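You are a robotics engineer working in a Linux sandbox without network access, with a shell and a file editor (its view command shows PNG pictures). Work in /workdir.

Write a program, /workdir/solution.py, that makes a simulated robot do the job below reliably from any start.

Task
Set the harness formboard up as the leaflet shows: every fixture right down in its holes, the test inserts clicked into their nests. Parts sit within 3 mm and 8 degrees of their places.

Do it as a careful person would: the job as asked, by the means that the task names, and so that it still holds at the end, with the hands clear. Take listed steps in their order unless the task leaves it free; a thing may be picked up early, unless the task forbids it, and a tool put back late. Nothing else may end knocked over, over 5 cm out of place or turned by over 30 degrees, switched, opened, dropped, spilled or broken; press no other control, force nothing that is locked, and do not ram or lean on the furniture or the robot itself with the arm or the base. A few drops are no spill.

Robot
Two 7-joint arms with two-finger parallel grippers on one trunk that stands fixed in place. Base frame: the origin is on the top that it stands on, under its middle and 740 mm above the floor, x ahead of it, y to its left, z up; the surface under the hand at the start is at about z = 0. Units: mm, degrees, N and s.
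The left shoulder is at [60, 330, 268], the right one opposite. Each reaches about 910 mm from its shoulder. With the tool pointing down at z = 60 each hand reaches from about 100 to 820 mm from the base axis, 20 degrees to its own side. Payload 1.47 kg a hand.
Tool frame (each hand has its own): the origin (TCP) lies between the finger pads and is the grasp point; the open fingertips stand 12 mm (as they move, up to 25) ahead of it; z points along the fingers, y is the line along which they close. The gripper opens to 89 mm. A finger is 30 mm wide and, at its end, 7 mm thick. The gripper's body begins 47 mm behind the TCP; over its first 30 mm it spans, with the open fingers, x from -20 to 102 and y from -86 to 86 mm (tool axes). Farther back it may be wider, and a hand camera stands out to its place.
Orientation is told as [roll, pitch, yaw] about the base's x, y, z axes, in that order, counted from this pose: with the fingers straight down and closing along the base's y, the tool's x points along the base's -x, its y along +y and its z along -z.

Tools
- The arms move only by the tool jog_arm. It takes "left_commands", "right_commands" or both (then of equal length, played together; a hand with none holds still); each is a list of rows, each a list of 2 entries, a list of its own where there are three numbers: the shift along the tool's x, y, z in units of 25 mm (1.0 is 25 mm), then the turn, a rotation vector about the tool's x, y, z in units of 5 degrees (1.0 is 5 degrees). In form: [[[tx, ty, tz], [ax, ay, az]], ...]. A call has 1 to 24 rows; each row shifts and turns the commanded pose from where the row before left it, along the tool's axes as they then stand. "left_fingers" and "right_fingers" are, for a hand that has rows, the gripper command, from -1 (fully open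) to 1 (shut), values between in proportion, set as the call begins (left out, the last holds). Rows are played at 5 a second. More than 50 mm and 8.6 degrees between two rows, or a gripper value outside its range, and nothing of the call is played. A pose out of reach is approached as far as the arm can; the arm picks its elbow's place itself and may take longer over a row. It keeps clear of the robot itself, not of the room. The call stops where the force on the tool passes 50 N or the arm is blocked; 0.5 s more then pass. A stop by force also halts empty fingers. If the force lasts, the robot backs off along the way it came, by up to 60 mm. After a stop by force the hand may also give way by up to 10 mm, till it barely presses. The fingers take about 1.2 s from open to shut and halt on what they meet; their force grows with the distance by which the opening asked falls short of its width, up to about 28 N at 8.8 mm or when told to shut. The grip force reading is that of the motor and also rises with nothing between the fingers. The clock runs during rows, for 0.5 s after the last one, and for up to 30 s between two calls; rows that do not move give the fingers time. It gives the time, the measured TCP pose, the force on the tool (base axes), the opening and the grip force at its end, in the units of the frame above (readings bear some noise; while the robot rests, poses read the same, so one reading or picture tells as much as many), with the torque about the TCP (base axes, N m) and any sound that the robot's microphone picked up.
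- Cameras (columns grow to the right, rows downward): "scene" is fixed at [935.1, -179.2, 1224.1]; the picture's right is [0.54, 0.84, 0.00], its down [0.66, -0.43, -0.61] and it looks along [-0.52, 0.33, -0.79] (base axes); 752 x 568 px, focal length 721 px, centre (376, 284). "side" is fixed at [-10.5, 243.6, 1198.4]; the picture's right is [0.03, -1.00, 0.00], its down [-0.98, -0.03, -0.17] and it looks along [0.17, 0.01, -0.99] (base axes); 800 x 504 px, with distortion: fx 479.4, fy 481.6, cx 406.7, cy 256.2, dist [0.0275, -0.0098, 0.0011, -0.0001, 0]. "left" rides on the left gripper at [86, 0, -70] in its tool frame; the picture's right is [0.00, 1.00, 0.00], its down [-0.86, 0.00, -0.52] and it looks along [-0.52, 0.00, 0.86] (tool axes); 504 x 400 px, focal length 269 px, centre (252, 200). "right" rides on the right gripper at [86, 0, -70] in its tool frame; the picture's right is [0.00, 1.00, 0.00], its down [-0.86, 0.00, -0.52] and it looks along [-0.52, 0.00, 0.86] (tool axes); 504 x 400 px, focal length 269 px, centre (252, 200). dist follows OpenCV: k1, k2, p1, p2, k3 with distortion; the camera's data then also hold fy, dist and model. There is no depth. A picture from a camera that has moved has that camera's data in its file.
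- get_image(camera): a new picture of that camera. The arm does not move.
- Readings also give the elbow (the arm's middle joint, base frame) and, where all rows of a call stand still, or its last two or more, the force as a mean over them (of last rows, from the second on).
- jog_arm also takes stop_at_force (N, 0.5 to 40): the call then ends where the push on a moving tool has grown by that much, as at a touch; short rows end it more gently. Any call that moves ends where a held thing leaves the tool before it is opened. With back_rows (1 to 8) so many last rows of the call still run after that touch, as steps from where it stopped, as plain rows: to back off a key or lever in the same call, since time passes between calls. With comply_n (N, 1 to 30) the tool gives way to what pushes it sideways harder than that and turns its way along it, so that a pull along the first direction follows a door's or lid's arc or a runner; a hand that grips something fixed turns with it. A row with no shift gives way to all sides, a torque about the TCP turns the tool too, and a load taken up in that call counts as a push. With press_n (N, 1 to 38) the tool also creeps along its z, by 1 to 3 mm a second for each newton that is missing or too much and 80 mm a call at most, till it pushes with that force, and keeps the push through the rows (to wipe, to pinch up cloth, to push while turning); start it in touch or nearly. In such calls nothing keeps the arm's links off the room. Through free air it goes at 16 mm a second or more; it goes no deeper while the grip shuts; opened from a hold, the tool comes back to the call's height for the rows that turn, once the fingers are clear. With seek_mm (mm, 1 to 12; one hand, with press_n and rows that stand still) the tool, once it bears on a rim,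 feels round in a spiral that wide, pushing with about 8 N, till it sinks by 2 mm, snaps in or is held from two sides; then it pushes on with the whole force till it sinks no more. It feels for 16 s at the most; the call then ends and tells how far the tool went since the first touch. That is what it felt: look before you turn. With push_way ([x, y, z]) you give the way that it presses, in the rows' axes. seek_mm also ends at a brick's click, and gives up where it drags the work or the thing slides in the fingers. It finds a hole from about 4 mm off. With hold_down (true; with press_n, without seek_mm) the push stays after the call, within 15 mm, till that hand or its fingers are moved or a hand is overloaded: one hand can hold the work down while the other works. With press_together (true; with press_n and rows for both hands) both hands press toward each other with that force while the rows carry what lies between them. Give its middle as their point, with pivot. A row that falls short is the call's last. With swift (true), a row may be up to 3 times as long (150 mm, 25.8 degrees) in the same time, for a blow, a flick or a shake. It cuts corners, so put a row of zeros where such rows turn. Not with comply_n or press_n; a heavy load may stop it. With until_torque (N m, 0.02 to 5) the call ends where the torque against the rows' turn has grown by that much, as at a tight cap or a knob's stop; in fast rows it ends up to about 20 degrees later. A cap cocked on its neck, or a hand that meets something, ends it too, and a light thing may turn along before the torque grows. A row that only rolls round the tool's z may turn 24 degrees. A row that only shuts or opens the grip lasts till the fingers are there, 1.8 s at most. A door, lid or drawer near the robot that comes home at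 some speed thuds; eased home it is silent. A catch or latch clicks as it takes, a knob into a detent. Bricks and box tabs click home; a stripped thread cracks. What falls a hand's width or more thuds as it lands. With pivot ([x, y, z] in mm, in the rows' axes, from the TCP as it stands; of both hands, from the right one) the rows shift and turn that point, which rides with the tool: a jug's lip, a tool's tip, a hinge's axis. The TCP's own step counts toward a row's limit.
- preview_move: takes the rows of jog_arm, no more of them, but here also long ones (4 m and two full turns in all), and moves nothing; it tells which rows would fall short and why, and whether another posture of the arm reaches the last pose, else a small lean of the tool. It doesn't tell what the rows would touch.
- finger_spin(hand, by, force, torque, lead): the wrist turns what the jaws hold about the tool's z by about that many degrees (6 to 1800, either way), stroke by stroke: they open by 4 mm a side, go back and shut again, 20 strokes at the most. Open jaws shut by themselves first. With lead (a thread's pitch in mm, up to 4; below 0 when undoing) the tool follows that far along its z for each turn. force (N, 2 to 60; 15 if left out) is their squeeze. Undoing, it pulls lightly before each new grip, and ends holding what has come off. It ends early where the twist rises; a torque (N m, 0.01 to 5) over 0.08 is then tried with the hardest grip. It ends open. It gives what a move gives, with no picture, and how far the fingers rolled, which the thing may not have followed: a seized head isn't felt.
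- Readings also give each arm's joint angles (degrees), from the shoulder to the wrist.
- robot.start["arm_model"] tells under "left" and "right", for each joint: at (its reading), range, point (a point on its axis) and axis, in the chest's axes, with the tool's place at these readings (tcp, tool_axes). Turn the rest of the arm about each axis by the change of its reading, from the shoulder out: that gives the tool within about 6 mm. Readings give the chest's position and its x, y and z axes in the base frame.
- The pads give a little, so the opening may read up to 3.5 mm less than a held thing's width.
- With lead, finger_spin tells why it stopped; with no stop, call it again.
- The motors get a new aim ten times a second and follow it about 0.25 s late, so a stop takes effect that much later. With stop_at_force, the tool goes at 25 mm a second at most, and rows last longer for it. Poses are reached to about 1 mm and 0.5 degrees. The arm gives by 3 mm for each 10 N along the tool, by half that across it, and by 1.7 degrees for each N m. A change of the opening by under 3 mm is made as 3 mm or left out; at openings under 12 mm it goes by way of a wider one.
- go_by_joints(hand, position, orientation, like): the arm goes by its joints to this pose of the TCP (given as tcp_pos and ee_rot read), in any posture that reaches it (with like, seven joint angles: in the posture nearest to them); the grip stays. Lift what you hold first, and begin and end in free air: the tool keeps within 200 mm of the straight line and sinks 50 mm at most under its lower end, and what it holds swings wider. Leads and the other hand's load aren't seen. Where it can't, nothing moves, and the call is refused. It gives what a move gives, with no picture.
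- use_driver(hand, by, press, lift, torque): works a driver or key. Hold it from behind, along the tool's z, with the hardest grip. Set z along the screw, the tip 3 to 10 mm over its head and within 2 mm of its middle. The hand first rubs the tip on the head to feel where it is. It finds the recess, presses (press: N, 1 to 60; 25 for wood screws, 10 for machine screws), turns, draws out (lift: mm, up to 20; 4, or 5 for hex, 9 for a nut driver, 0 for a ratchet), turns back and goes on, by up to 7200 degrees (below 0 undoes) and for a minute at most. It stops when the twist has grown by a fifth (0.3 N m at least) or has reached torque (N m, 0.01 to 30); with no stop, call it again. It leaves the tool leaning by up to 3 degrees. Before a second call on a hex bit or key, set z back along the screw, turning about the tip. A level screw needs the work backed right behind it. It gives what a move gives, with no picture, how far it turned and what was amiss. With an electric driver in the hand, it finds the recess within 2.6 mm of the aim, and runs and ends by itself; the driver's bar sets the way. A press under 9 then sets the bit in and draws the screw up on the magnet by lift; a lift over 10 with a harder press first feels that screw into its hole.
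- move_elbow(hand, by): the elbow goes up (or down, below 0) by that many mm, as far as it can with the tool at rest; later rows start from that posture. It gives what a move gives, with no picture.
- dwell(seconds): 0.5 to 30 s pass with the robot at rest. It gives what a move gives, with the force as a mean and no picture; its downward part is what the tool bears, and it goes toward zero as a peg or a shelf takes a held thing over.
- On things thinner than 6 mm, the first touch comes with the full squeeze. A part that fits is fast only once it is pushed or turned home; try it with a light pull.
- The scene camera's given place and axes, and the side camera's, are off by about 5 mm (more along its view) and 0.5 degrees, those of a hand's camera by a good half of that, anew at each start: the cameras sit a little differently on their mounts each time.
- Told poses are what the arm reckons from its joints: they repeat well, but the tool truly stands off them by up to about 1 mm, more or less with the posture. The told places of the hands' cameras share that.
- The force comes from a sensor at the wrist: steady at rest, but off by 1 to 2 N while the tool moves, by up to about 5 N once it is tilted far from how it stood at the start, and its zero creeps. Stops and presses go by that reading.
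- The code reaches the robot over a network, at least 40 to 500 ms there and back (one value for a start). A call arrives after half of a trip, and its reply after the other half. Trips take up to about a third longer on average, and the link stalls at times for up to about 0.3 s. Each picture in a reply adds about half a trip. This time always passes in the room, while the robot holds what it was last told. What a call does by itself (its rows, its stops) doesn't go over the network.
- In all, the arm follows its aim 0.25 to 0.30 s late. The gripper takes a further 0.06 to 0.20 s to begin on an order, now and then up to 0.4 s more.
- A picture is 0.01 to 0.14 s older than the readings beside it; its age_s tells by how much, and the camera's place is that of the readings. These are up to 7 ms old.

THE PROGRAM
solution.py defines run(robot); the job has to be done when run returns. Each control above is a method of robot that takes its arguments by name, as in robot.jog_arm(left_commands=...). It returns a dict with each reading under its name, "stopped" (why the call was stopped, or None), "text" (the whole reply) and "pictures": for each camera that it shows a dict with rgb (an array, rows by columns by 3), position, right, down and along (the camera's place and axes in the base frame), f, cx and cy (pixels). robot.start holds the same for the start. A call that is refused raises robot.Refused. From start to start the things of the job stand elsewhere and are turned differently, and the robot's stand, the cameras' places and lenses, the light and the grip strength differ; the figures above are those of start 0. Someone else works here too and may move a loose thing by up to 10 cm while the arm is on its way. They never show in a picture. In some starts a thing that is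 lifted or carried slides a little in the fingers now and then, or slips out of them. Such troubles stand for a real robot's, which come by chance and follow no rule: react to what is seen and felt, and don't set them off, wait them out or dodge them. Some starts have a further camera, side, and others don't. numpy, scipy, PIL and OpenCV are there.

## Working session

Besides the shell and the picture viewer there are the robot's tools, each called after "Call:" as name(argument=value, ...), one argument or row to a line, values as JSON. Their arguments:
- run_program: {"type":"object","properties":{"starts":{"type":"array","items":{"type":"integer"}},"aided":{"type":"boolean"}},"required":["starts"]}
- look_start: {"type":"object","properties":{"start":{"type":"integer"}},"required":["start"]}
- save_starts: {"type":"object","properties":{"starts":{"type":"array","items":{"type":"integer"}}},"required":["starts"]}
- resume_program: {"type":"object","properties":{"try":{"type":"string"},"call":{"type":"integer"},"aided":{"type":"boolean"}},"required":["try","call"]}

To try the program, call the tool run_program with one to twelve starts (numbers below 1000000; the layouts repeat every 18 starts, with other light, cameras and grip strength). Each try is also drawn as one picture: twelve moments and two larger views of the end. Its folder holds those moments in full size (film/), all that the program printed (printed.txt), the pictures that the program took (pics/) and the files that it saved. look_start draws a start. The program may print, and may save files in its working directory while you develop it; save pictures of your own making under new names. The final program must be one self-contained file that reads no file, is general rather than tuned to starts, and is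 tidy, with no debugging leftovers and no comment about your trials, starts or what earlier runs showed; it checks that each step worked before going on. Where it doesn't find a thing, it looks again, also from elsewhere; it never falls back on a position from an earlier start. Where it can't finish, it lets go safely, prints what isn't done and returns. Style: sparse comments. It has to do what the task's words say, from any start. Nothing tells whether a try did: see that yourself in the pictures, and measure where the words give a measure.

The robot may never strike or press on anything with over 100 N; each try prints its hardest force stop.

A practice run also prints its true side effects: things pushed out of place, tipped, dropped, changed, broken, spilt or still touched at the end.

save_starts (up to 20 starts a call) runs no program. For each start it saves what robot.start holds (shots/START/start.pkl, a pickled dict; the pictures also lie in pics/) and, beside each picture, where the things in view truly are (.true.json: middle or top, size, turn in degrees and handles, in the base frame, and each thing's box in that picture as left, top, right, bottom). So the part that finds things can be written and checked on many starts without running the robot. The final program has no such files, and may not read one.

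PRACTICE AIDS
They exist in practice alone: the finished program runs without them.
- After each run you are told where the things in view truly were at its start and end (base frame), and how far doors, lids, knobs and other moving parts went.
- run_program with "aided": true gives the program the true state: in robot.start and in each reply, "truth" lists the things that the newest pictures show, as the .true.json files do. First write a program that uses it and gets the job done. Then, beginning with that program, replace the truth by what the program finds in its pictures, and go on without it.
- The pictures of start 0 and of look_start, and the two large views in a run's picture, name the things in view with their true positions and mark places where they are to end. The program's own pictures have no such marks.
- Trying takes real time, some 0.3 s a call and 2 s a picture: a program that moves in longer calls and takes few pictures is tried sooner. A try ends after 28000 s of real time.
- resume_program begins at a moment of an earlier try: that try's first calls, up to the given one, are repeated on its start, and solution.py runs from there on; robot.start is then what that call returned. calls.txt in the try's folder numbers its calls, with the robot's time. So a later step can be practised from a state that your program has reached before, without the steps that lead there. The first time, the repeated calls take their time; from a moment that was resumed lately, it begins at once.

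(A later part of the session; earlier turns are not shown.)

View /workdir/runs/034_start80/film.png

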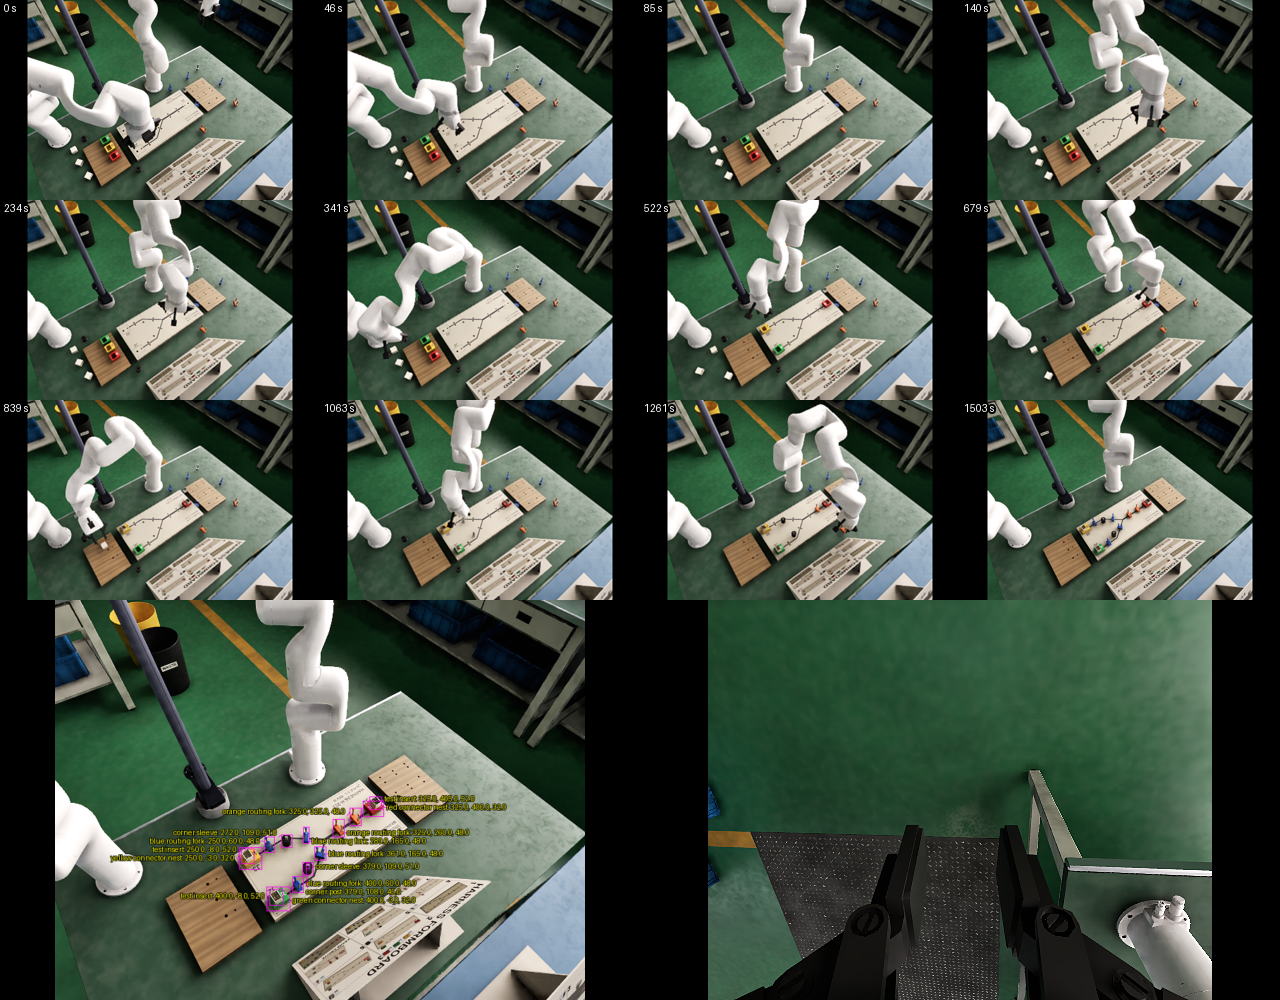

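Call:
run_program(
  starts=[82,83,84,85,86,87],
  aided=false,
)

```text
start 82: the program ran to its end; ended at 1967 s after 932 calls; force stops 0; side effects: none; picture: runs/035_start82/film.png
truly, at the start (base frame, mm): orange routing fork middle [434.0, 160.0, 8.0], turned -29.0 degrees; orange routing fork middle [181.0, 11.0, 32.0], turned -2.0 degrees; blue routing fork middle [267.0, 4.0, 21.0], turned 95.0 degrees; blue routing fork middle [3.0, 145.0, 32.0], turned 75.0 degrees; blue routing fork middle [379.0, 267.0, 32.0], turned -157.0 degrees; blue routing fork middle [450.0, 10.0, 32.0], turned -14.0 degrees; corner post middle [343.0, 6.0, 21.0], turned -78.0 degrees; corner sleeve middle [267.0, -645.0, 29.0], turned 92.0 degrees; corner post middle [5.0, -95.0, 29.0], turned -34.0 degrees; corner sleeve middle [394.0, -512.0, 13.0], turned -116.0 degrees; red connector nest middle [300.0, -575.0, 20.0], turned -90.0 degrees; green connector nest middle [190.0, -575.0, 20.0], turned -90.0 degrees; yellow connector nest middle [245.0, -575.0, 20.0], turned -90.0 degrees; test insert middle [425.0, -699.0, 14.0], turned -14.0 degrees; test insert middle [195.0, -730.0, 11.0], turned -59.0 degrees; test insert middle [278.0, -728.0, 11.0], turned 151.0 degrees
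truly, at the end (base frame, mm): orange routing fork middle [275.0, -125.0, 48.0], turned 90.0 degrees; orange routing fork middle [275.0, -190.0, 48.0], turned -89.0 degrees; blue routing fork middle [350.0, -390.0, 48.0], turned -90.0 degrees; blue routing fork middle [201.0, -390.0, 48.0], turned 90.0 degrees; blue routing fork middle [240.0, -285.0, 48.0], turned -129.0 degrees; blue routing fork middle [310.0, -285.0, 48.0], turned 129.0 degrees; corner post middle [329.0, -341.0, 45.0], turned -168.0 degrees; corner sleeve middle [329.0, -341.0, 51.0], turned 0.0 degrees; corner post middle [222.0, -342.0, 45.0], turned 44.0 degrees; corner sleeve middle [222.0, -342.0, 51.0], turned -55.0 degrees; red connector nest middle [275.0, -50.0, 32.0], turned 90.0 degrees; green connector nest middle [350.0, -453.0, 32.0], turned -90.0 degrees; yellow connector nest middle [200.0, -453.0, 32.0], turned -90.0 degrees; test insert middle [275.0, -45.0, 52.0], turned -90.0 degrees; test insert middle [200.0, -458.0, 52.0], turned -89.0 degrees; test insert middle [350.0, -458.0, 52.0], turned 90.0 degrees
All parts are seated.

start 83: the program ran to its end; ended at 1520 s after 880 calls; force stops 0; side effects: none; picture: runs/035_start83/film.png
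truly, at the start (base frame, mm): orange routing fork middle [178.0, 454.0, 8.0], turned 66.0 degrees; orange routing fork middle [189.0, 193.0, 32.0], turned 101.0 degrees; blue routing fork middle [111.0, 132.0, 32.0], turned -48.0 degrees; blue routing fork middle [219.0, 589.0, 32.0], turned -73.0 degrees; blue routing fork middle [301.0, 525.0, 32.0], turned -105.0 degrees; blue routing fork middle [400.0, 571.0, 32.0], turned 77.0 degrees; corner post middle [456.0, 568.0, 29.0], turned 140.0 degrees; corner sleeve middle [156.0, -84.0, 13.0], turned 151.0 degrees; corner post middle [475.0, 177.0, 29.0], turned 10.0 degrees; corner sleeve middle [332.0, -415.0, 13.0], turned 0.0 degrees; red connector nest middle [400.0, -218.0, 15.0], turned -177.0 degrees; green connector nest middle [240.0, -275.0, 20.0], turned -90.0 degrees; yellow connector nest middle [321.0, -217.0, 15.0], turned -1.0 degrees; test insert middle [391.0, -457.0, 11.0], turned 73.0 degrees; test insert middle [296.0, -333.0, 27.0], turned -55.0 degrees; test insert middle [387.0, -325.0, 27.0], turned -75.0 degrees
truly, at the end (base frame, mm): orange routing fork middle [325.0, 110.0, 48.0], turned 90.0 degrees; orange routing fork middle [325.0, 175.0, 48.0], turned -90.0 degrees; blue routing fork middle [400.0, -90.0, 48.0], turned 90.0 degrees; blue routing fork middle [361.0, 15.0, 48.0], turned -51.0 degrees; blue routing fork middle [290.0, 15.0, 48.0], turned -128.0 degrees; blue routing fork middle [250.0, -90.0, 48.0], turned 91.0 degrees; corner post middle [271.0, -42.0, 45.0], turned 138.0 degrees; corner sleeve middle [379.0, -41.0, 51.0], turned 112.0 degrees; corner post middle [379.0, -42.0, 45.0], turned 12.0 degrees; corner sleeve middle [272.0, -41.0, 51.0], turned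 -88.0 degrees; red connector nest middle [325.0, 250.0, 32.0], turned 90.0 degrees; green connector nest middle [400.0, -153.0, 32.0], turned -90.0 degrees; yellow connector nest middle [250.0, -153.0, 32.0], turned -91.0 degrees; test insert middle [250.0, -158.0, 52.0], turned 88.0 degrees; test insert middle [400.0, -158.0, 52.0], turned 90.0 degrees; test insert middle [325.0, 255.0, 52.0], turned -90.0 degrees
All parts are seated.

start 84: the program ran to its end; ended at 1914 s after 959 calls; force stops 0; side effects: none; picture: runs/035_start84/film.png
truly, at the start (base frame, mm): orange routing fork middle [241.0, 404.0, 21.0], turned 90.0 degrees; orange routing fork middle [178.0, 517.0, 8.0], turned -75.0 degrees; blue routing fork middle [492.0, 579.0, 8.0], turned -24.0 degrees; blue routing fork middle [453.0, 277.0, 32.0], turned -20.0 degrees; blue routing fork middle [484.0, 413.0, 32.0], turned -18.0 degrees; blue routing fork middle [165.0, 626.0, 32.0], turned 2.0 degrees; corner post middle [227.0, 611.0, 29.0], turned -38.0 degrees; corner sleeve middle [180.0, -94.0, 13.0], turned 65.0 degrees; corner post middle [403.0, 406.0, 21.0], turned 28.0 degrees; corner sleeve middle [403.0, -163.0, 29.0], turned -5.0 degrees; red connector nest middle [350.0, -175.0, 20.0], turned -90.0 degrees; green connector nest middle [240.0, -175.0, 20.0], turned -90.0 degrees; yellow connector nest middle [295.0, -175.0, 20.0], turned -90.0 degrees; test insert middle [395.0, -344.0, 11.0], turned 1.0 degrees; test insert middle [342.0, -300.0, 27.0], turned -91.0 degrees; test insert middle [325.0, -238.0, 27.0], turned 62.0 degrees
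truly, at the end (base frame, mm): orange routing fork middle [325.0, 210.0, 48.0], turned -90.0 degrees; orange routing fork middle [324.0, 275.0, 48.0], turned 91.0 degrees; blue routing fork middle [250.0, 10.0, 48.0], turned -91.0 degrees; blue routing fork middle [290.0, 115.0, 48.0], turned -129.0 degrees; blue routing fork middle [400.0, 10.0, 48.0], turned -89.0 degrees; blue routing fork middle [360.0, 115.0, 48.0], turned -52.0 degrees; corner post middle [379.0, 58.0, 45.0], turned -131.0 degrees; corner sleeve middle [380.0, 58.0, 51.0], turned 14.0 degrees; corner post middle [272.0, 59.0, 45.0], turned -45.0 degrees; corner sleeve middle [272.0, 59.0, 51.0], turned -49.0 degrees; red connector nest middle [324.0, 350.0, 32.0], turned 90.0 degrees; green connector nest middle [400.0, -53.0, 32.0], turned -90.0 degrees; yellow connector nest middle [250.0, -53.0, 32.0], turned -90.0 degrees; test insert middle [324.0, 355.0, 52.0], turned -90.0 degrees; test insert middle [250.0, -58.0, 52.0], turned -90.0 degrees; test insert middle [400.0, -58.0, 52.0], turned 89.0 degrees
Trouble: the orange fork was not gripped
Trouble: the left arm was stopped on its way: stopped (left hand): the held thing left the tool; the commanded pose is now the measured one
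All parts are seated.

start 85: the program ran to its end; ended at 1372 s after 803 calls; force stops 0; side effects: none; picture: runs/035_start85/film.png
truly, at the start (base frame, mm): orange routing fork middle [91.0, 53.0, 32.0], turned -150.0 degrees; orange routing fork middle [351.0, 316.0, 32.0], turned 55.0 degrees; blue routing fork middle [381.0, 66.0, 32.0], turned -113.0 degrees; blue routing fork middle [389.0, 303.0, 8.0], turned -86.0 degrees; blue routing fork middle [77.0, 155.0, 8.0], turned 5.0 degrees; blue routing fork middle [508.0, 11.0, 32.0], turned -166.0 degrees; corner post middle [154.0, 161.0, 9.0], turned 103.0 degrees; corner sleeve middle [163.0, -442.0, 13.0], turned 66.0 degrees; corner post middle [245.0, 264.0, 29.0], turned 120.0 degrees; corner sleeve middle [455.0, -627.0, 13.0], turned -165.0 degrees; red connector nest middle [350.0, -525.0, 20.0], turned -90.0 degrees; green connector nest middle [176.0, -561.0, 16.0], turned -49.0 degrees; yellow connector nest middle [295.0, -525.0, 20.0], turned -90.0 degrees; test insert middle [368.0, -704.0, 11.0], turned 44.0 degrees; test insert middle [153.0, -641.0, 11.0], turned -27.0 degrees; test insert middle [264.0, -674.0, 11.0], turned 99.0 degrees
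truly, at the end (base frame, mm): orange routing fork middle [325.0, -75.0, 48.0], turned -90.0 degrees; orange routing fork middle [325.0, -140.0, 48.0], turned 90.0 degrees; blue routing fork middle [400.0, -340.0, 48.0], turned -90.0 degrees; blue routing fork middle [361.0, -235.0, 48.0], turned -53.0 degrees; blue routing fork middle [290.0, -235.0, 48.0], turned -128.0 degrees; blue routing fork middle [250.0, -340.0, 48.0], turned 90.0 degrees; corner post middle [379.0, -292.0, 45.0], turned 76.0 degrees; corner sleeve middle [271.0, -293.0, 51.0], turned -135.0 degrees; corner post middle [271.0, -292.0, 45.0], turned 53.0 degrees; corner sleeve middle [379.0, -292.0, 51.0], turned -131.0 degrees; red connector nest middle [325.0, 0.0, 32.0], turned 90.0 degrees; green connector nest middle [400.0, -403.0, 32.0], turned -90.0 degrees; yellow connector nest middle [250.0, -403.0, 32.0], turned -90.0 degrees; test insert middle [250.0, -408.0, 52.0], turned -90.0 degrees; test insert middle [325.0, 5.0, 52.0], turned 90.0 degrees; test insert middle [400.0, -408.0, 52.0], turned 89.0 degrees
All parts are seated.

start 86: the program ran to its end; ended at 1659 s after 842 calls; force stops 0; side effects: none; picture: runs/035_start86/film.png
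truly, at the start (base frame, mm): orange routing fork middle [259.0, 314.0, 32.0], turned -20.0 degrees; orange routing fork middle [100.0, -33.0, 32.0], turned -59.0 degrees; blue routing fork middle [307.0, 68.0, 32.0], turned -104.0 degrees; blue routing fork middle [479.0, -8.0, 32.0], turned -19.0 degrees; blue routing fork middle [533.0, 149.0, 32.0], turned -121.0 degrees; blue routing fork middle [493.0, 215.0, 8.0], turned 37.0 degrees; corner post middle [80.0, 149.0, 29.0], turned -14.0 degrees; corner sleeve middle [455.0, -300.0, 13.0], turned -128.0 degrees; corner post middle [421.0, 268.0, 29.0], turned 56.0 degrees; corner sleeve middle [190.0, -387.0, 13.0], turned 15.0 degrees; red connector nest middle [466.0, -527.0, 15.0], turned -44.0 degrees; green connector nest middle [240.0, -525.0, 20.0], turned -90.0 degrees; yellow connector nest middle [295.0, -525.0, 20.0], turned -90.0 degrees; test insert middle [351.0, -682.0, 14.0], turned -63.0 degrees; test insert middle [234.0, -627.0, 27.0], turned 145.0 degrees; test insert middle [309.0, -605.0, 31.0], turned -117.0 degrees
truly, at the end (base frame, mm): orange routing fork middle [325.0, -75.0, 48.0], turned 91.0 degrees; orange routing fork middle [325.0, -140.0, 48.0], turned -89.0 degrees; blue routing fork middle [361.0, -235.0, 48.0], turned 129.0 degrees; blue routing fork middle [250.0, -340.0, 48.0], turned 91.0 degrees; blue routing fork middle [400.0, -340.0, 48.0], turned 90.0 degrees; blue routing fork middle [289.0, -235.0, 48.0], turned 52.0 degrees; corner post middle [379.0, -292.0, 45.0], turned -84.0 degrees; corner sleeve middle [380.0, -291.0, 51.0], turned 114.0 degrees; corner post middle [271.0, -292.0, 45.0], turned -42.0 degrees; corner sleeve middle [271.0, -292.0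, 51.0], turned 45.0 degrees; red connector nest middle [325.0, 0.0, 32.0], turned 90.0 degrees; green connector nest middle [400.0, -403.0, 32.0], turned -90.0 degrees; yellow connector nest middle [250.0, -403.0, 32.0], turned -90.0 degrees; test insert middle [250.0, -408.0, 52.0], turned 90.0 degrees; test insert middle [400.0, -408.0, 52.0], turned 90.0 degrees; test insert middle [325.0, 5.0, 52.0], turned 90.0 degrees
Trouble: the sleeve was not gripped
All parts are seated.

start 87: the program ran to its end; ended at 2130 s after 1067 calls; force stops 0; side effects: none; picture: runs/035_start87/film.png
truly, at the start (base frame, mm): orange routing fork middle [119.0, 637.0, 32.0], turned 149.0 degrees; orange routing fork middle [351.0, 559.0, 32.0], turned -56.0 degrees; blue routing fork middle [115.0, 775.0, 32.0], turned -12.0 degrees; blue routing fork middle [477.0, 775.0, 32.0], turned 130.0 degrees; blue routing fork middle [179.0, 558.0, 32.0], turned -1.0 degrees; blue routing fork middle [464.0, 823.0, 32.0], turned 105.0 degrees; corner post middle [563.0, 516.0, 29.0], turned 147.0 degrees; corner sleeve middle [422.0, -52.0, 29.0], turned 149.0 degrees; corner post middle [514.0, 509.0, 29.0], turned -51.0 degrees; corner sleeve middle [219.0, -193.0, 13.0], turned 68.0 degrees; red connector nest middle [411.0, 32.0, 15.0], turned 178.0 degrees; green connector nest middle [240.0, -25.0, 20.0], turned -90.0 degrees; yellow connector nest middle [295.0, -25.0, 20.0], turned -90.0 degrees; test insert middle [439.0, -145.0, 27.0], turned -32.0 degrees; test insert middle [347.0, -30.0, 27.0], turned 92.0 degrees; test insert middle [324.0, -91.0, 27.0], turned 156.0 degrees
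truly, at the end (base frame, mm): orange routing fork middle [325.0, 425.0, 48.0], turned 90.0 degrees; orange routing fork middle [325.0, 360.0, 48.0], turned -90.0 degrees; blue routing fork middle [400.0, 160.0, 48.0], turned -90.0 degrees; blue routing fork middle [250.0, 160.0, 48.0], turned -90.0 degrees; blue routing fork middle [290.0, 265.0, 48.0], turned -129.0 degrees; blue routing fork middle [361.0, 265.0, 48.0], turned -51.0 degrees; corner post middle [271.0, 209.0, 45.0], turned 45.0 degrees; corner sleeve middle [272.0, 208.0, 51.0], turned -89.0 degrees; corner post middle [379.0, 209.0, 45.0], turned 130.0 degrees; corner sleeve middle [380.0, 209.0, 51.0], turned -34.0 degrees; red connector nest middle [324.0, 500.0, 32.0], turned 90.0 degrees; green connector nest middle [400.0, 97.0, 32.0], turned -90.0 degrees; yellow connector nest middle [250.0, 97.0, 32.0], turned -90.0 degrees; test insert middle [250.0, 92.0, 52.0], turned 90.0 degrees; test insert middle [324.0, 505.0, 52.0], turned 90.0 degrees; test insert middle [400.0, 92.0, 52.0], turned -90.0 degrees
Trouble: the red nest slipped out
Trouble: the red nest was not gripped
Trouble: the red nest did not come up
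Trouble: no clear way for the arm
Trouble: no clear way for the arm
Trouble: no clear way for the arm
Trouble: no clear way for the arm
Trouble: no clear way for the arm
Trouble: no clear way for the arm
Trouble: no clear way for the arm
Trouble: no clear way for the arm
Trouble: no clear way for the arm
Trouble: no clear way for the arm
Trouble: no clear way for the arm
Trouble: no clear way for the arm
Trouble: no clear way for the arm
Trouble: no clear way for the arm
Trouble: no clear way for the arm
Trouble: no clear way for the arm
Trouble: no clear way for the arm
Trouble: no clear way for the arm
Trouble: the insert can't be put there as it is held
Trouble: no clear way for the arm
Trouble: no clear way for the arm
Trouble: no clear way for the arm
Trouble: the sleeve was not gripped
All parts are seated.
```

View /workdir/runs/035_start87/film.png

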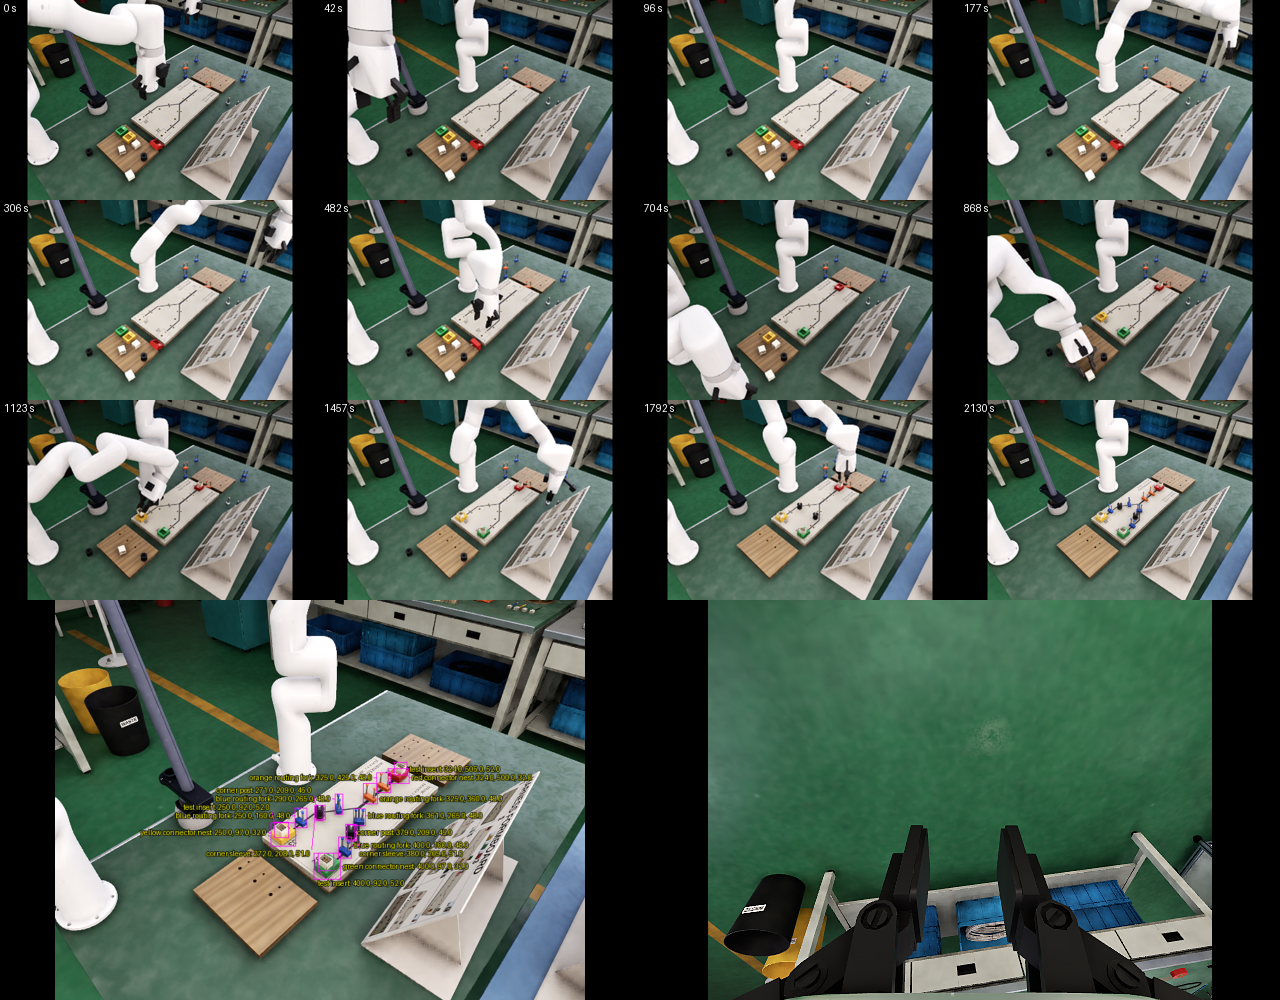

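View /workdir/runs/035_start84/film.png

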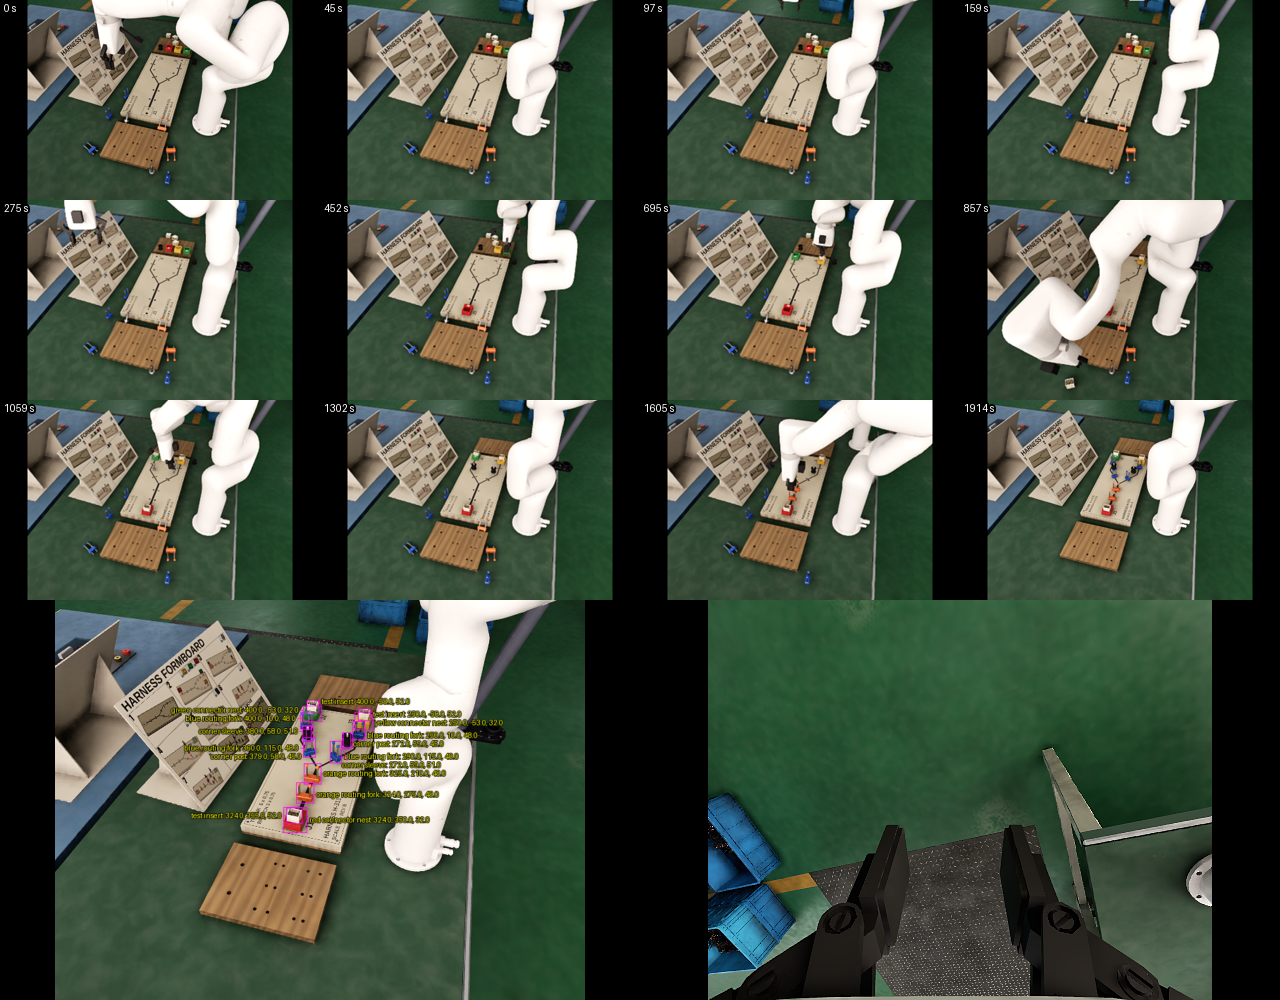

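```bash
cd /workdir; cat dev/seq.sh; head -5 runs/035_start87/calls.txt; grep -n "no clear way" solution.py; ls dev/src
```

```text
# sh dev/seq.sh RUN from to : compact call sequence with picture files
python - "$@" <<'PY'
import sys,glob
run,a,b=sys.argv[1],int(sys.argv[2]),int(sys.argv[3])
files=sorted((x.split('/')[-1] for x in glob.glob(f'/workdir/runs/{run}/pics/*.png') if '/000_' not in x),key=lambda x:int(x.split('_')[0]))
p=0;k=0
for l in open(f'/workdir/runs/{run}/calls.txt'):
    n,t,_,c=l.split()[:4]; n=int(n); t=float(t)
    if a<=n<=b: print(f"IMG{n}(t{t:.0f} {files[k]})\n" if c=='get_image' else f"{dict(go_by_joints='G',jog_arm='j',preview_move='P',dwell='d').get(c,c)}{t-p:.1f} ",end='')
    k+=c=='get_image'; p=t
print()
PY
1 1.3 s jog_arm
2 2.4 s jog_arm
3 5.0 s go_by_joints
4 7.6 s go_by_joints
5 10.2 s go_by_joints
1000:        raise Trouble("no clear way for the arm")
a_geom.py
b_models.py
c_vision.py
d_kin.py
e_find.py
f_parts.py
g_arm.py
h_cell.py
i_grips.py
j_plan.py
k_job.py
z_run.py
```

```bash
cd /workdir && sed -n 930,1130p solution.py
```

```text
    def opening(self):
        return float(self.read("width"))

    @property
    def holding(self):
        return self.load is not None and self.opening > 3

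    @property
    def regripped(self):
        """Whether the load has moved so that the jaws hold it at another width."""
        return self.holding and abs(self.opening - self.width) > 4

    @property
    def other(self):
        return next(arm for arm in self.cell.arms if arm is not self)

    @property
    def parking(self):
        return np.array([140 * self.kin.side * self.kin.sense, -5, 0, 105, 0, 70, 0])

    @property
    def parked(self):
        return np.abs(self.q - self.parking)[:6].max() < 12

    def hand_spheres(self, opening=None):
        spheres = [PALM, finger_spheres(self.opening if opening is None else opening)]
        if self.load:
            part, T = self.load
            spheres.append(np.c_[apply(T, part.shape.points[::12]), np.ones(len(part.shape.points[::12]))])
        return np.vstack(spheres)

    def margins(self, q, hand, things, floor=0.0, other=None):
        """Clearance to the room and to the robot itself for rows of joint angles."""
        T, links = self.kin.spheres(q)
        front = np.concatenate([links[:, WRIST], carry(T, hand)], 1)
        whole = np.concatenate([links[:, 2:WRIST.start], front], 1)
        T2, links2 = self.other.kin.spheres(self.other.parking if other is None else other)
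        coarse = whole[:, whole[0, :, 3] > 10]
        own = [clearance(whole, [(MAST, pose()), self.other.column]), clearance(front, [self.column]),
               sphere_gap(front[:, front[0, :, 3] > 10], links[:, UPPER_ARM]),
               sphere_gap(coarse, np.concatenate([links2, carry(T2, np.vstack([PALM, (0, 0, 0, 45)]))], 1))]
        return np.minimum(clearance(whole, things, 0), clearance(front, [], floor)), np.min(own, 0)

    def effort(self, q):
        """How awkward the postures are: near joint limits, swivelled or stretched."""
        slack = np.minimum(q - self.kin.low, self.kin.high - q)
        return (np.clip(1 - slack / 22, 0, 1) ** 2).sum(1) + (q[:, 2] / 50) ** 2 + np.clip(1 - q[:, 3] / 45, 0, 1)

    def route(self, goal, things):
        """A chain of postures from here to the goal whose straight joins are all clear."""
        hand, ends = self.hand_spheres(), np.array([self.q, goal])
        tools = self.kin.forward(ends)[0]
        floor = min(self.cell.headroom, (carry(tools, hand) @ [0, 0, 1, -1]).min() - 8)
        room, own = self.margins(ends, hand, things, other=self.other.q)
        room = min(20, room.min() - 2)

        def clear(q):
            a, b = self.margins(q, hand, things, floor - room, self.other.q)
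            return (a > room) & (b > min(margin, own.min() - 2))

        def joined(a, b):
            return clear(np.linspace(a, b, int(np.abs(a - b).max() / 3) + 3)[1:-1]).all()

        for margin, count in ((ROOMY, 60), (SELF_MARGIN + 7, 300)):
            if joined(*ends):
                return ends
            nodes = self.waypoints(ends, count)
            chain = chain_through(np.vstack([ends, nodes[clear(nodes)]]), joined)
            if chain is not None:
                return chain
        raise Trouble("no clear way for the arm")

    def waypoints(self, ends, count):
        """Postures by which a way between two others may lead: recent, raised, swung and random ones."""
        tools = self.kin.forward(ends)[0]
        lifted = [q[ok] for q, ok in (self.kin.solve(shifted(tools, Z * height), ends) for height in (40, 100, 200))]
        folded = np.tile(ends, (3, 1))
        folded[:, 1:6] = np.repeat([(-5, 0, 105, 0, 70), (-35, 0, 115, 0, 80), (-70, 0, 150, 0, 95)], 2, 0)
        swung = np.repeat(np.vstack([ends, *lifted, folded])[:, None], 7, 1)
        swung[..., 0] = np.linspace(*ends[:, 0], 7)
        chance = np.random.default_rng(len(self.trail))
        q = ends[0] + np.clip(chance.uniform(-0.2, 1.2, (count, 7)), 0, 1) * (ends[1] - ends[0])
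        share = chance.random((count, 1)) ** 2
        q[:, 1:6] += share * (chance.uniform([-65, 0, 90, 0, 50], [0, 0, 145, 0, 90], (count, 5)) - q[:, 1:6])
        q = np.clip(q + chance.normal(0, [10, 5, 0, 5, 0, 8, 25], q.shape), self.kin.low + 9, self.kin.high - 9)
        return np.vstack([*self.trail[-12:], *lifted, *swung, q])

    def legs(self, a, b):
        """The move from a to b, cut so that the tool goes nearly straight in each piece."""
        path = self.kin.forward(np.linspace(a, b, 9))[0][:, :3, 3]
        bulge = np.linalg.norm(path - np.linspace(path[0], path[-1], 9), axis=1).max()
        if bulge < 90 and path[:, 2].min() > min(path[0, 2], path[-1, 2]) - 25 and np.abs(a - b).max() < 150:
            return [b]
        return self.legs(a, (a + b) / 2) + self.legs((a + b) / 2, b)

    def travel(self, goal, T=None):
        """Goes by the joints to a posture; T is its tool pose where that matters exactly."""
        if np.abs(goal - self.q).max() < 0.5:
            return
        chain, self.top = self.route(goal, self.cell.things()), None
        stops = [q for a, b in zip(chain, chain[1:]) for q in self.legs(a, b)]
        self.trail += list(chain[:-1])
        for q in stops:
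            self.swing(q, T if q is stops[-1] else None)

    def swing(self, q, T=None, halvings=2):
        """One move by the joints; where the robot refuses it, it is asked for in halves."""
        target = self.kin.forward(q)[0][0] if T is None else T
        angles = Rotation.from_matrix(target[:3, :3] @ DOWN).as_euler("xyz", degrees=True)
        try:
            reply = self.cell.call("go_by_joints", hand=self.hand, position=target[:3, 3].tolist(),
                                   orientation=angles.tolist(), like=q.tolist())
        except Trouble:
            if not halvings:
                raise
            self.swing((self.q + q) / 2, None, halvings - 1)
            return self.swing(q, T, halvings - 1)
        arrived = not reply.get("stopped") and gap(self.T, target)[0] < 8
        self.aim = target if arrived else self.T
        if not arrived:
            raise Trouble(f"the {self.hand} arm was stopped on its way: {reply.get('stopped')}")

    def park(self):
        if not self.parked:
            self.travel(np.r_[self.parking[:6], self.q[6]])

    def approach(self, stance):
        """Goes to the top of a stance and makes sure that the robot can come down from there."""
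        try:
            self.other.park()
            self.travel(stance.posture, stance.top)
            if f"{self.hand} hand would fall short" in self.rows(self.steps(stance.tool, 12), "preview_move"):
                raise Trouble(f"the {self.hand} arm can't come down there")
        except Trouble:
            self.setbacks.append((stance.tool, 6))
            raise
        self.top = stance.top

    def steps(self, T, count):
        """Equal moves, each in the tool's frame, that lead straight to a pose."""
        way = [blend(self.aim, T, i / count) for i in range(count + 1)]
        return [inv(a) @ b for a, b in zip(way, way[1:])]

    def rows(self, rows, call="jog_arm", **options):
        rows = [[(row[:3, 3] / 25).tolist(), (rotvec(row[:3, :3]) / 5).tolist()] for row in rows]
        return self.cell.call(call, **{f"{self.hand}_commands": rows}, **options)

    def jog(self, T, step=20.0, **options):
        """Goes straight to a pose; tells whether it got there."""
        length, angle = gap(self.aim, T)
        count = int(np.clip(np.ceil(max(length / step, angle / 5)), 1, 24))
        reply = self.rows(self.steps(T, count), **options)
        arrived = not reply.get("stopped") and gap(self.T, T)[0] < 3.5
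        self.aim = T if arrived else self.T
        return arrived

    def settle(self, T):
        """Goes to a pose and works off the sideways error of the joints."""
        arrived = self.jog(T, 8, stop_at_force=6)
        for _ in range(3):
            error = (T[:3, 3] - self.T[:3, 3]) * [1, 1, 0]
            if not arrived or np.linalg.norm(error) < 0.45:
                break
            arrived = self.jog(shifted(self.aim, 0.8 * error))
        return arrived

    def press(self, force, rows, aside=(0, 0, 0), **options):
        """Pushes straight down, while the aim may shift aside."""
        R = self.T[:3, :3]
        self.rows([pose(aside @ R / rows)] * rows, press_n=force, push_way=(-R[2]).tolist(), **options)
        self.aim = self.T

    def set_jaws(self, opening):
        self.rows([pose()], **{f"{self.hand}_fingers": float(np.clip(1 - 2 * opening / FULL_OPENING, -1, 1))})

    def rise(self):
        """Goes up, gently at first, until the hand and its load are over everything on the bench."""
        missing = self.cell.headroom - (carry(self.T[None], self.hand_spheres())[0] @ [0, 0, 1, -1]).min()
        if missing > 10:
            top = pose((self.aim if self.top is None else self.top)[:3, 3], self.aim[:3, :3])
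            top[2, 3] = self.aim[2, 3] + missing
            if self.jog(shifted(self.aim, (Z if self.load else upward(top)) * min(missing, 25)), 5, stop_at_force=20):
                self.jog(top, 15)

    def look(self):
        self.cell.call("dwell", seconds=0.5)
        picture = self.cell.robot.get_image(camera=self.hand)["pictures"][self.hand]
        spheres = np.vstack([self.kin.spheres(self.q)[1][0, :WRIST.start], self.other.spheres()])
        blockers = self.fingers() + self.other.fingers() + self.cell.frame()
        return View(picture, self.T @ self.mount, blockers, spheres, gain=self.gain)

    def fingers(self):
        tip = pose([0, self.opening / 2, tip_reach(self.opening)])
        return [(FINGER, self.T @ pose(R=rot(Z, turn)) @ tip) for turn in (0, 180)]

    def spheres(self):
        T, links = self.kin.spheres(self.q)
        return np.vstack([links[0], carry(T, PALM)[0], carry(T, finger_spheres(self.opening))[0]])

    def viewpoints(self, target, distance, slant, earlier=(), ignore=None, facing=None):
        """Postures, best first, that show the target from about that distance and slant, and from a new side."""
```

```bash
cd /workdir && sh dev/seq.sh 035_start87 250 680 | cut -c1-330
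```

```text
d1.2 IMG251(t489 292_left.png)
j18.5 G3.5 P0.2 d1.2 IMG256(t512 298_left.png)
j4.4 j1.3 j1.5 j2.1 j1.7 j2.0 G3.0 G2.5 G2.9 P0.2 j4.7 d1.1 IMG269(t540 312_left.png)
j2.2 j2.8 j1.3 d1.2 j1.7 j1.7 G2.1 G1.6 d1.1 IMG279(t556 322_left.png)
G3.8 d1.2 IMG282(t561 325_left.png)
j3.3 G1.4 P0.2 d1.2 IMG287(t567 331_left.png)
j3.2 j1.2 j1.5 j1.9 j1.9 j1.5 j1.5 j0.9 d2.7 G2.3 d1.2 IMG299(t587 343_left.png)
G2.6 d1.1 IMG302(t591 346_left.png)
G3.9 d1.2 IMG305(t596 349_left.png)
G4.6 d1.2 IMG308(t602 353_left.png)
j3.8 G2.2 G1.4 P0.2 d1.1 IMG314(t611 359_left.png)
j3.8 j1.3 j0.8 j0.9 j0.9 j1.7 j1.8 j1.8 j1.9 G2.7 G1.5 P0.2 j3.9 d1.2 IMG329(t636 375_left.png)
j1.3 j0.9 j2.5 j1.3 d1.1 j1.7 j1.9 d1.2 IMG338(t648 384_left.png)
j2.3 G2.6 G1.8 P0.2 d1.2 IMG344(t656 390_left.png)
j3.7 j1.3 j0.8 j0.9 j0.9 j1.5 j2.1 j1.7 j1.9 G1.6 P0.2 j2.7 d1.3 IMG358(t676 405_left.png)
j1.3 j2.7 j1.3 d1.2 j1.7 j1.3 d1.2 IMG366(t687 413_left.png)
j2.7 G1.9 G2.6 G1.7 G2.6 G1.8 G1.8 G1.8 G2.5 P0.2 d1.1 IMG378(t708 426_right.png)
j3.8 j1.2 j0.9 j0.9 j1.0 j1.5 j2.0 j1.7 j1.9 G2.1 P0.2 j3.4 d1.2 IMG392(t730 440_right.png)
j1.3 j1.8 j2.9 j1.3 d1.2 j1.9 j1.3 d1.1 IMG401(t743 450_right.png)
j4.7 G1.9 G2.7 G2.6 G2.7 G2.7 G2.5 G1.7 G2.5 P0.2 d1.1 IMG413(t769 462_left.png)
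j4.0 j1.2 j0.9 j0.9 j0.9 j1.5 j1.5 j1.9 j1.7 G2.6 G2.4 P0.2 j2.1 d1.1 IMG428(t792 478_left.png)
j1.4 j0.9 j0.9 j0.9 j2.5 j1.3 d1.2 j1.7 j1.1 d1.1 IMG439(t805 489_left.png)
G2.3 G1.8 d1.2 IMG443(t810 493_left.png)
j1.8 G2.2 P0.2 d1.2 IMG448(t816 498_left.png)
j1.8 j1.1 j0.8 j0.9 j0.9 j2.2 j1.6 j1.4 j1.6 j1.5 j1.6 j1.5 j1.4 j1.5 j2.0 j1.9 j0.8 j3.4 G2.0 G2.7 G1.8 G1.7 G2.5 G2.5 P0.2 d1.2 IMG475(t859 526_right.png)
j3.9 j1.3 j0.9 j0.8 j0.9 j1.8 j1.5 j1.7 j1.7 G2.4 G2.3 P0.2 j2.1 d1.1 IMG490(t882 542_right.png)
j31.0 j0.9 j1.3 j7.1 d1.1 IMG496(t923 549_right.png)
G11.6 G2.8 G1.9 G2.6 d1.1 IMG502(t943 555_left.png)
G8.6 G1.8 G1.7 G2.2 j2.0 j1.1 d1.2 IMG510(t962 563_right.png)
j31.3 j1.5 j4.2 d1.1 IMG515(t1000 569_right.png)
j31.8 j0.9 d1.2 IMG519(t1034 573_right.png)
j31.2 j0.9 j0.9 j0.9 j1.6 j17.2 d1.2 IMG527(t1089 582_right.png)
j31.9 j1.1 d1.2 IMG531(t1123 587_right.png)
j31.7 j1.2 G2.0 d1.1 IMG536(t1159 592_right.png)
G3.2 G2.2 G1.8 G2.6 d1.2 IMG542(t1170 598_left.png)
G1.9 G2.6 G2.6 G2.5 d3.0 G5.9 P0.2 j3.9 d1.2 IMG552(t1194 609_right.png)
G3.8 G2.9 G2.5 G2.5 G3.3 d1.2 IMG559(t1211 616_left.png)
G3.0 G1.7 G2.5 G1.7 G3.0 j2.0 j2.8 j1.1 d1.2 j1.7 j1.7 G2.4 d1.1 IMG573(t1237 630_right.png)
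G4.0 d1.2 IMG576(t1242 633_right.png)
G3.5 d1.1 IMG579(t1247 637_right.png)
j2.1 G2.8 G2.6 P0.2 d1.2 IMG585(t1256 643_right.png)
j4.0 j1.2 j0.9 j0.9 j1.5 j1.5 j1.7 j1.9 G2.3 G2.3 P0.1 j2.1 d1.2 IMG599(t1278 657_right.png)
j31.0 j1.0 j2.2 j1.7 d1.2 j1.7 j1.1 d1.2 IMG608(t1319 667_right.png)
G3.3 d1.4 IMG611(t1324 670_right.png)
j1.9 G2.9 P0.2 d1.2 IMG616(t1330 675_right.png)
j1.8 j1.1 j1.0 j0.9 j0.9 j2.1 j1.5 j1.5 j1.5 j1.7 j1.5 j1.5 j1.6 j1.9 j0.9 j2.4 G1.7 G2.3 P0.1 d1.2 IMG637(t1360 696_right.png)
j3.2 j1.2 j0.9 j1.7 j0.9 j1.5 j1.3 j1.7 j1.7 G2.8 G2.6 P0.2 j2.1 d1.1 IMG652(t1383 712_right.png)
j1.4 j0.8 j2.3 j1.1 d1.2 j1.7 j1.1 d1.2 IMG661(t1394 721_right.png)
G2.5 G2.6 d1.2 IMG665(t1400 725_right.png)
j1.8 G1.3 P0.1 d1.2 IMG670(t1405 730_right.png)
j2.0 j1.1 j2.3 j1.5 j1.5 j1.5 j1.5 j1.5 j1.5 j1.5 
```

```bash
cd /workdir && cat dev/m2.py; python dev/m2.py 035_start87 526,542,549,563,569,573,582,587,592,609,657,667 420
```

```text
# crops round the fingertips: python dev/m2.py RUN n1,n2,.. [size]
import sys,glob,cv2,numpy as np
run=sys.argv[1]; size=int(sys.argv[3]) if len(sys.argv)>3 else 200; ims=[]
for n in sys.argv[2].split(','):
    f=glob.glob(f'/workdir/runs/{run}/pics/{n}_*.png')[0]; im=cv2.imread(f)
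    if size<400: im=im[max(0,225-size//2):225+size//2,252-size//2:252+size//2]
    im=cv2.resize(im,(400,400*im.shape[0]//im.shape[1]),interpolation=cv2.INTER_CUBIC); cv2.putText(im,f.split('/')[-1][:-4],(4,16),0,0.55,(0,0,255),2); ims.append(im)
while len(ims)%4: ims.append(ims[0]*0)
cv2.imwrite('/workdir/dev/v/a.png',np.vstack([np.hstack(ims[i:i+4]) for i in range(0,len(ims),4)]))
```

```bash
cd /workdir && grep -n "^class \|^def \|    def " solution.py | sed -n 95,260p
```

```text
921:    def T(self):
926:    def q(self):
930:    def opening(self):
934:    def holding(self):
938:    def regripped(self):
943:    def other(self):
947:    def parking(self):
951:    def parked(self):
954:    def hand_spheres(self, opening=None):
961:    def margins(self, q, hand, things, floor=0.0, other=None):
973:    def effort(self, q):
978:    def route(self, goal, things):
986:        def clear(q):
990:        def joined(a, b):
1002:    def waypoints(self, ends, count):
1017:    def legs(self, a, b):
1025:    def travel(self, goal, T=None):
1035:    def swing(self, q, T=None, halvings=2):
1052:    def park(self):
1056:    def approach(self, stance):
1068:    def steps(self, T, count):
1073:    def rows(self, rows, call="jog_arm", **options):
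1077:    def jog(self, T, step=20.0, **options):
1086:    def settle(self, T):
1096:    def press(self, force, rows, aside=(0, 0, 0), **options):
1102:    def set_jaws(self, opening):
1105:    def rise(self):
1114:    def look(self):
1121:    def fingers(self):
1125:    def spheres(self):
1129:    def viewpoints(self, target, distance, slant, earlier=(), ignore=None, facing=None):
1161:def camera_pose(picture):
1171:class Cell:
1174:    def __init__(self, robot):
1180:    def call(self, name, **arguments):
1189:    def frame(self):
1194:    def furniture(self):
1199:    def things(self, *but):
1203:    def vacant(self, points):
1209:    def scene(self):
1213:    def look_at(self, target, distance, slant, earlier=(), ignore=None, arms=None, facing=None):
1230:    def find_furniture(self):
1251:    def calibrate(self, arm):
1268:    def showing(self, point, distance, ignore=None):
1275:    def inspect(self, kind, centre, span=16):
1295:    def find_mouth(self, T, views):
1309:    def loose(self, kind):
1312:    def missing(self, kind, least=0.0):
1317:    def gather(self, kind, chart, tried, least):
1319:        def fresh(point):
1339:    def survey(self, kinds, near=None):
1363:def patch(x, y, z):
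1368:def fork_faces(span):
1383:def likenesses(shape, T):
1393:class Grips:
1396:    def __init__(self, poses, widths, costs, families):
1401:def grips_of(shape):
1431:def finger_room(tools, widths, play, things, floor=0.0):
1441:def lowest_tips(tools, widths):
1446:def release_height(shape, T, tools, widths, entry):
1452:def reach_costs(arm, tools, things):
1466:def setback_costs(arm, tools):
1476:class Site:
1481:    def __init__(self, cell, shape, poses, things, grips=None, use=True, entry=None, plays=PLAYS):
1495:        def near(shapes):
1522:    def best(self):
1527:    def usable(self):
1530:    def only(self, arm):
1535:    def skewed_grips(self):
1545:    def stance(self, a, flip, grip):
1564:def way_down(arm, tool, opening, depth, things):
1587:def choose(*sites, rounds=60):
1600:def estimate(*sites):
1604:def pushes(cell, part, length=35):
1635:def free_spots(cell, part, racks):
1660:def stations(cell, part, grips, fetch, onward):
1673:            def leg(grips, costs, entry):
1690:def held_prior(T, tool, slide, swing):
1695:def nearest_likeness(shape, T, goal):
1703:def near_pose(shape, T, goal, distance, angle):
1707:class Job(Cell):
1710:    def __init__(self, robot):
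1714:    def seat(self, slot):
1718:    def open_slots(self, kind):
1724:    def unclicked(self):
1727:    def source_site(self, part, grips=None):
1730:    def seat_site(self, part, slot, grips=None):
1735:    def onward_site(self, part):
1739:    def advance(self, kind):
1763:    def move_aside(self, part, onward, limit=np.inf):
1779:    def make_room(self, part, slot, at_seat):
1791:    def nudge(self, part):
1810:    def lose(self, part):
1814:    def pick(self, part, stance):
1848:    def held_grip(self, arm):
1851:    def carry_to(self, arm, site):
1861:    def look_at_board(self, arm):
1870:    def fit_load(self, arm, views):
1884:    def look_at_load(self, arm, view, doubtful=False):
1906:    def show_load(self, arm):
1914:    def put_in(self, arm, slot):
1946:    def lower_in(self, arm, goal):
1967:    def let_go(self, arm, play):
1974:    def sits(self, part, slot, views, height, tilt):
1986:    def confirm(self, part, slot, views):
1999:    def click(self, part):
2033:    def put_down(self, arm, poses):
2046:    def set_aside(self, arm):
2067:    def free_hands(self):
2079:    def find_lost(self):
2089:    def prepare(self):
2098:    def fill(self, kind):
2117:    def check(self):
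2130:    def undone(self):
2134:    def do(self):
2143:    def withdraw(self):
2149:def run(robot):
```

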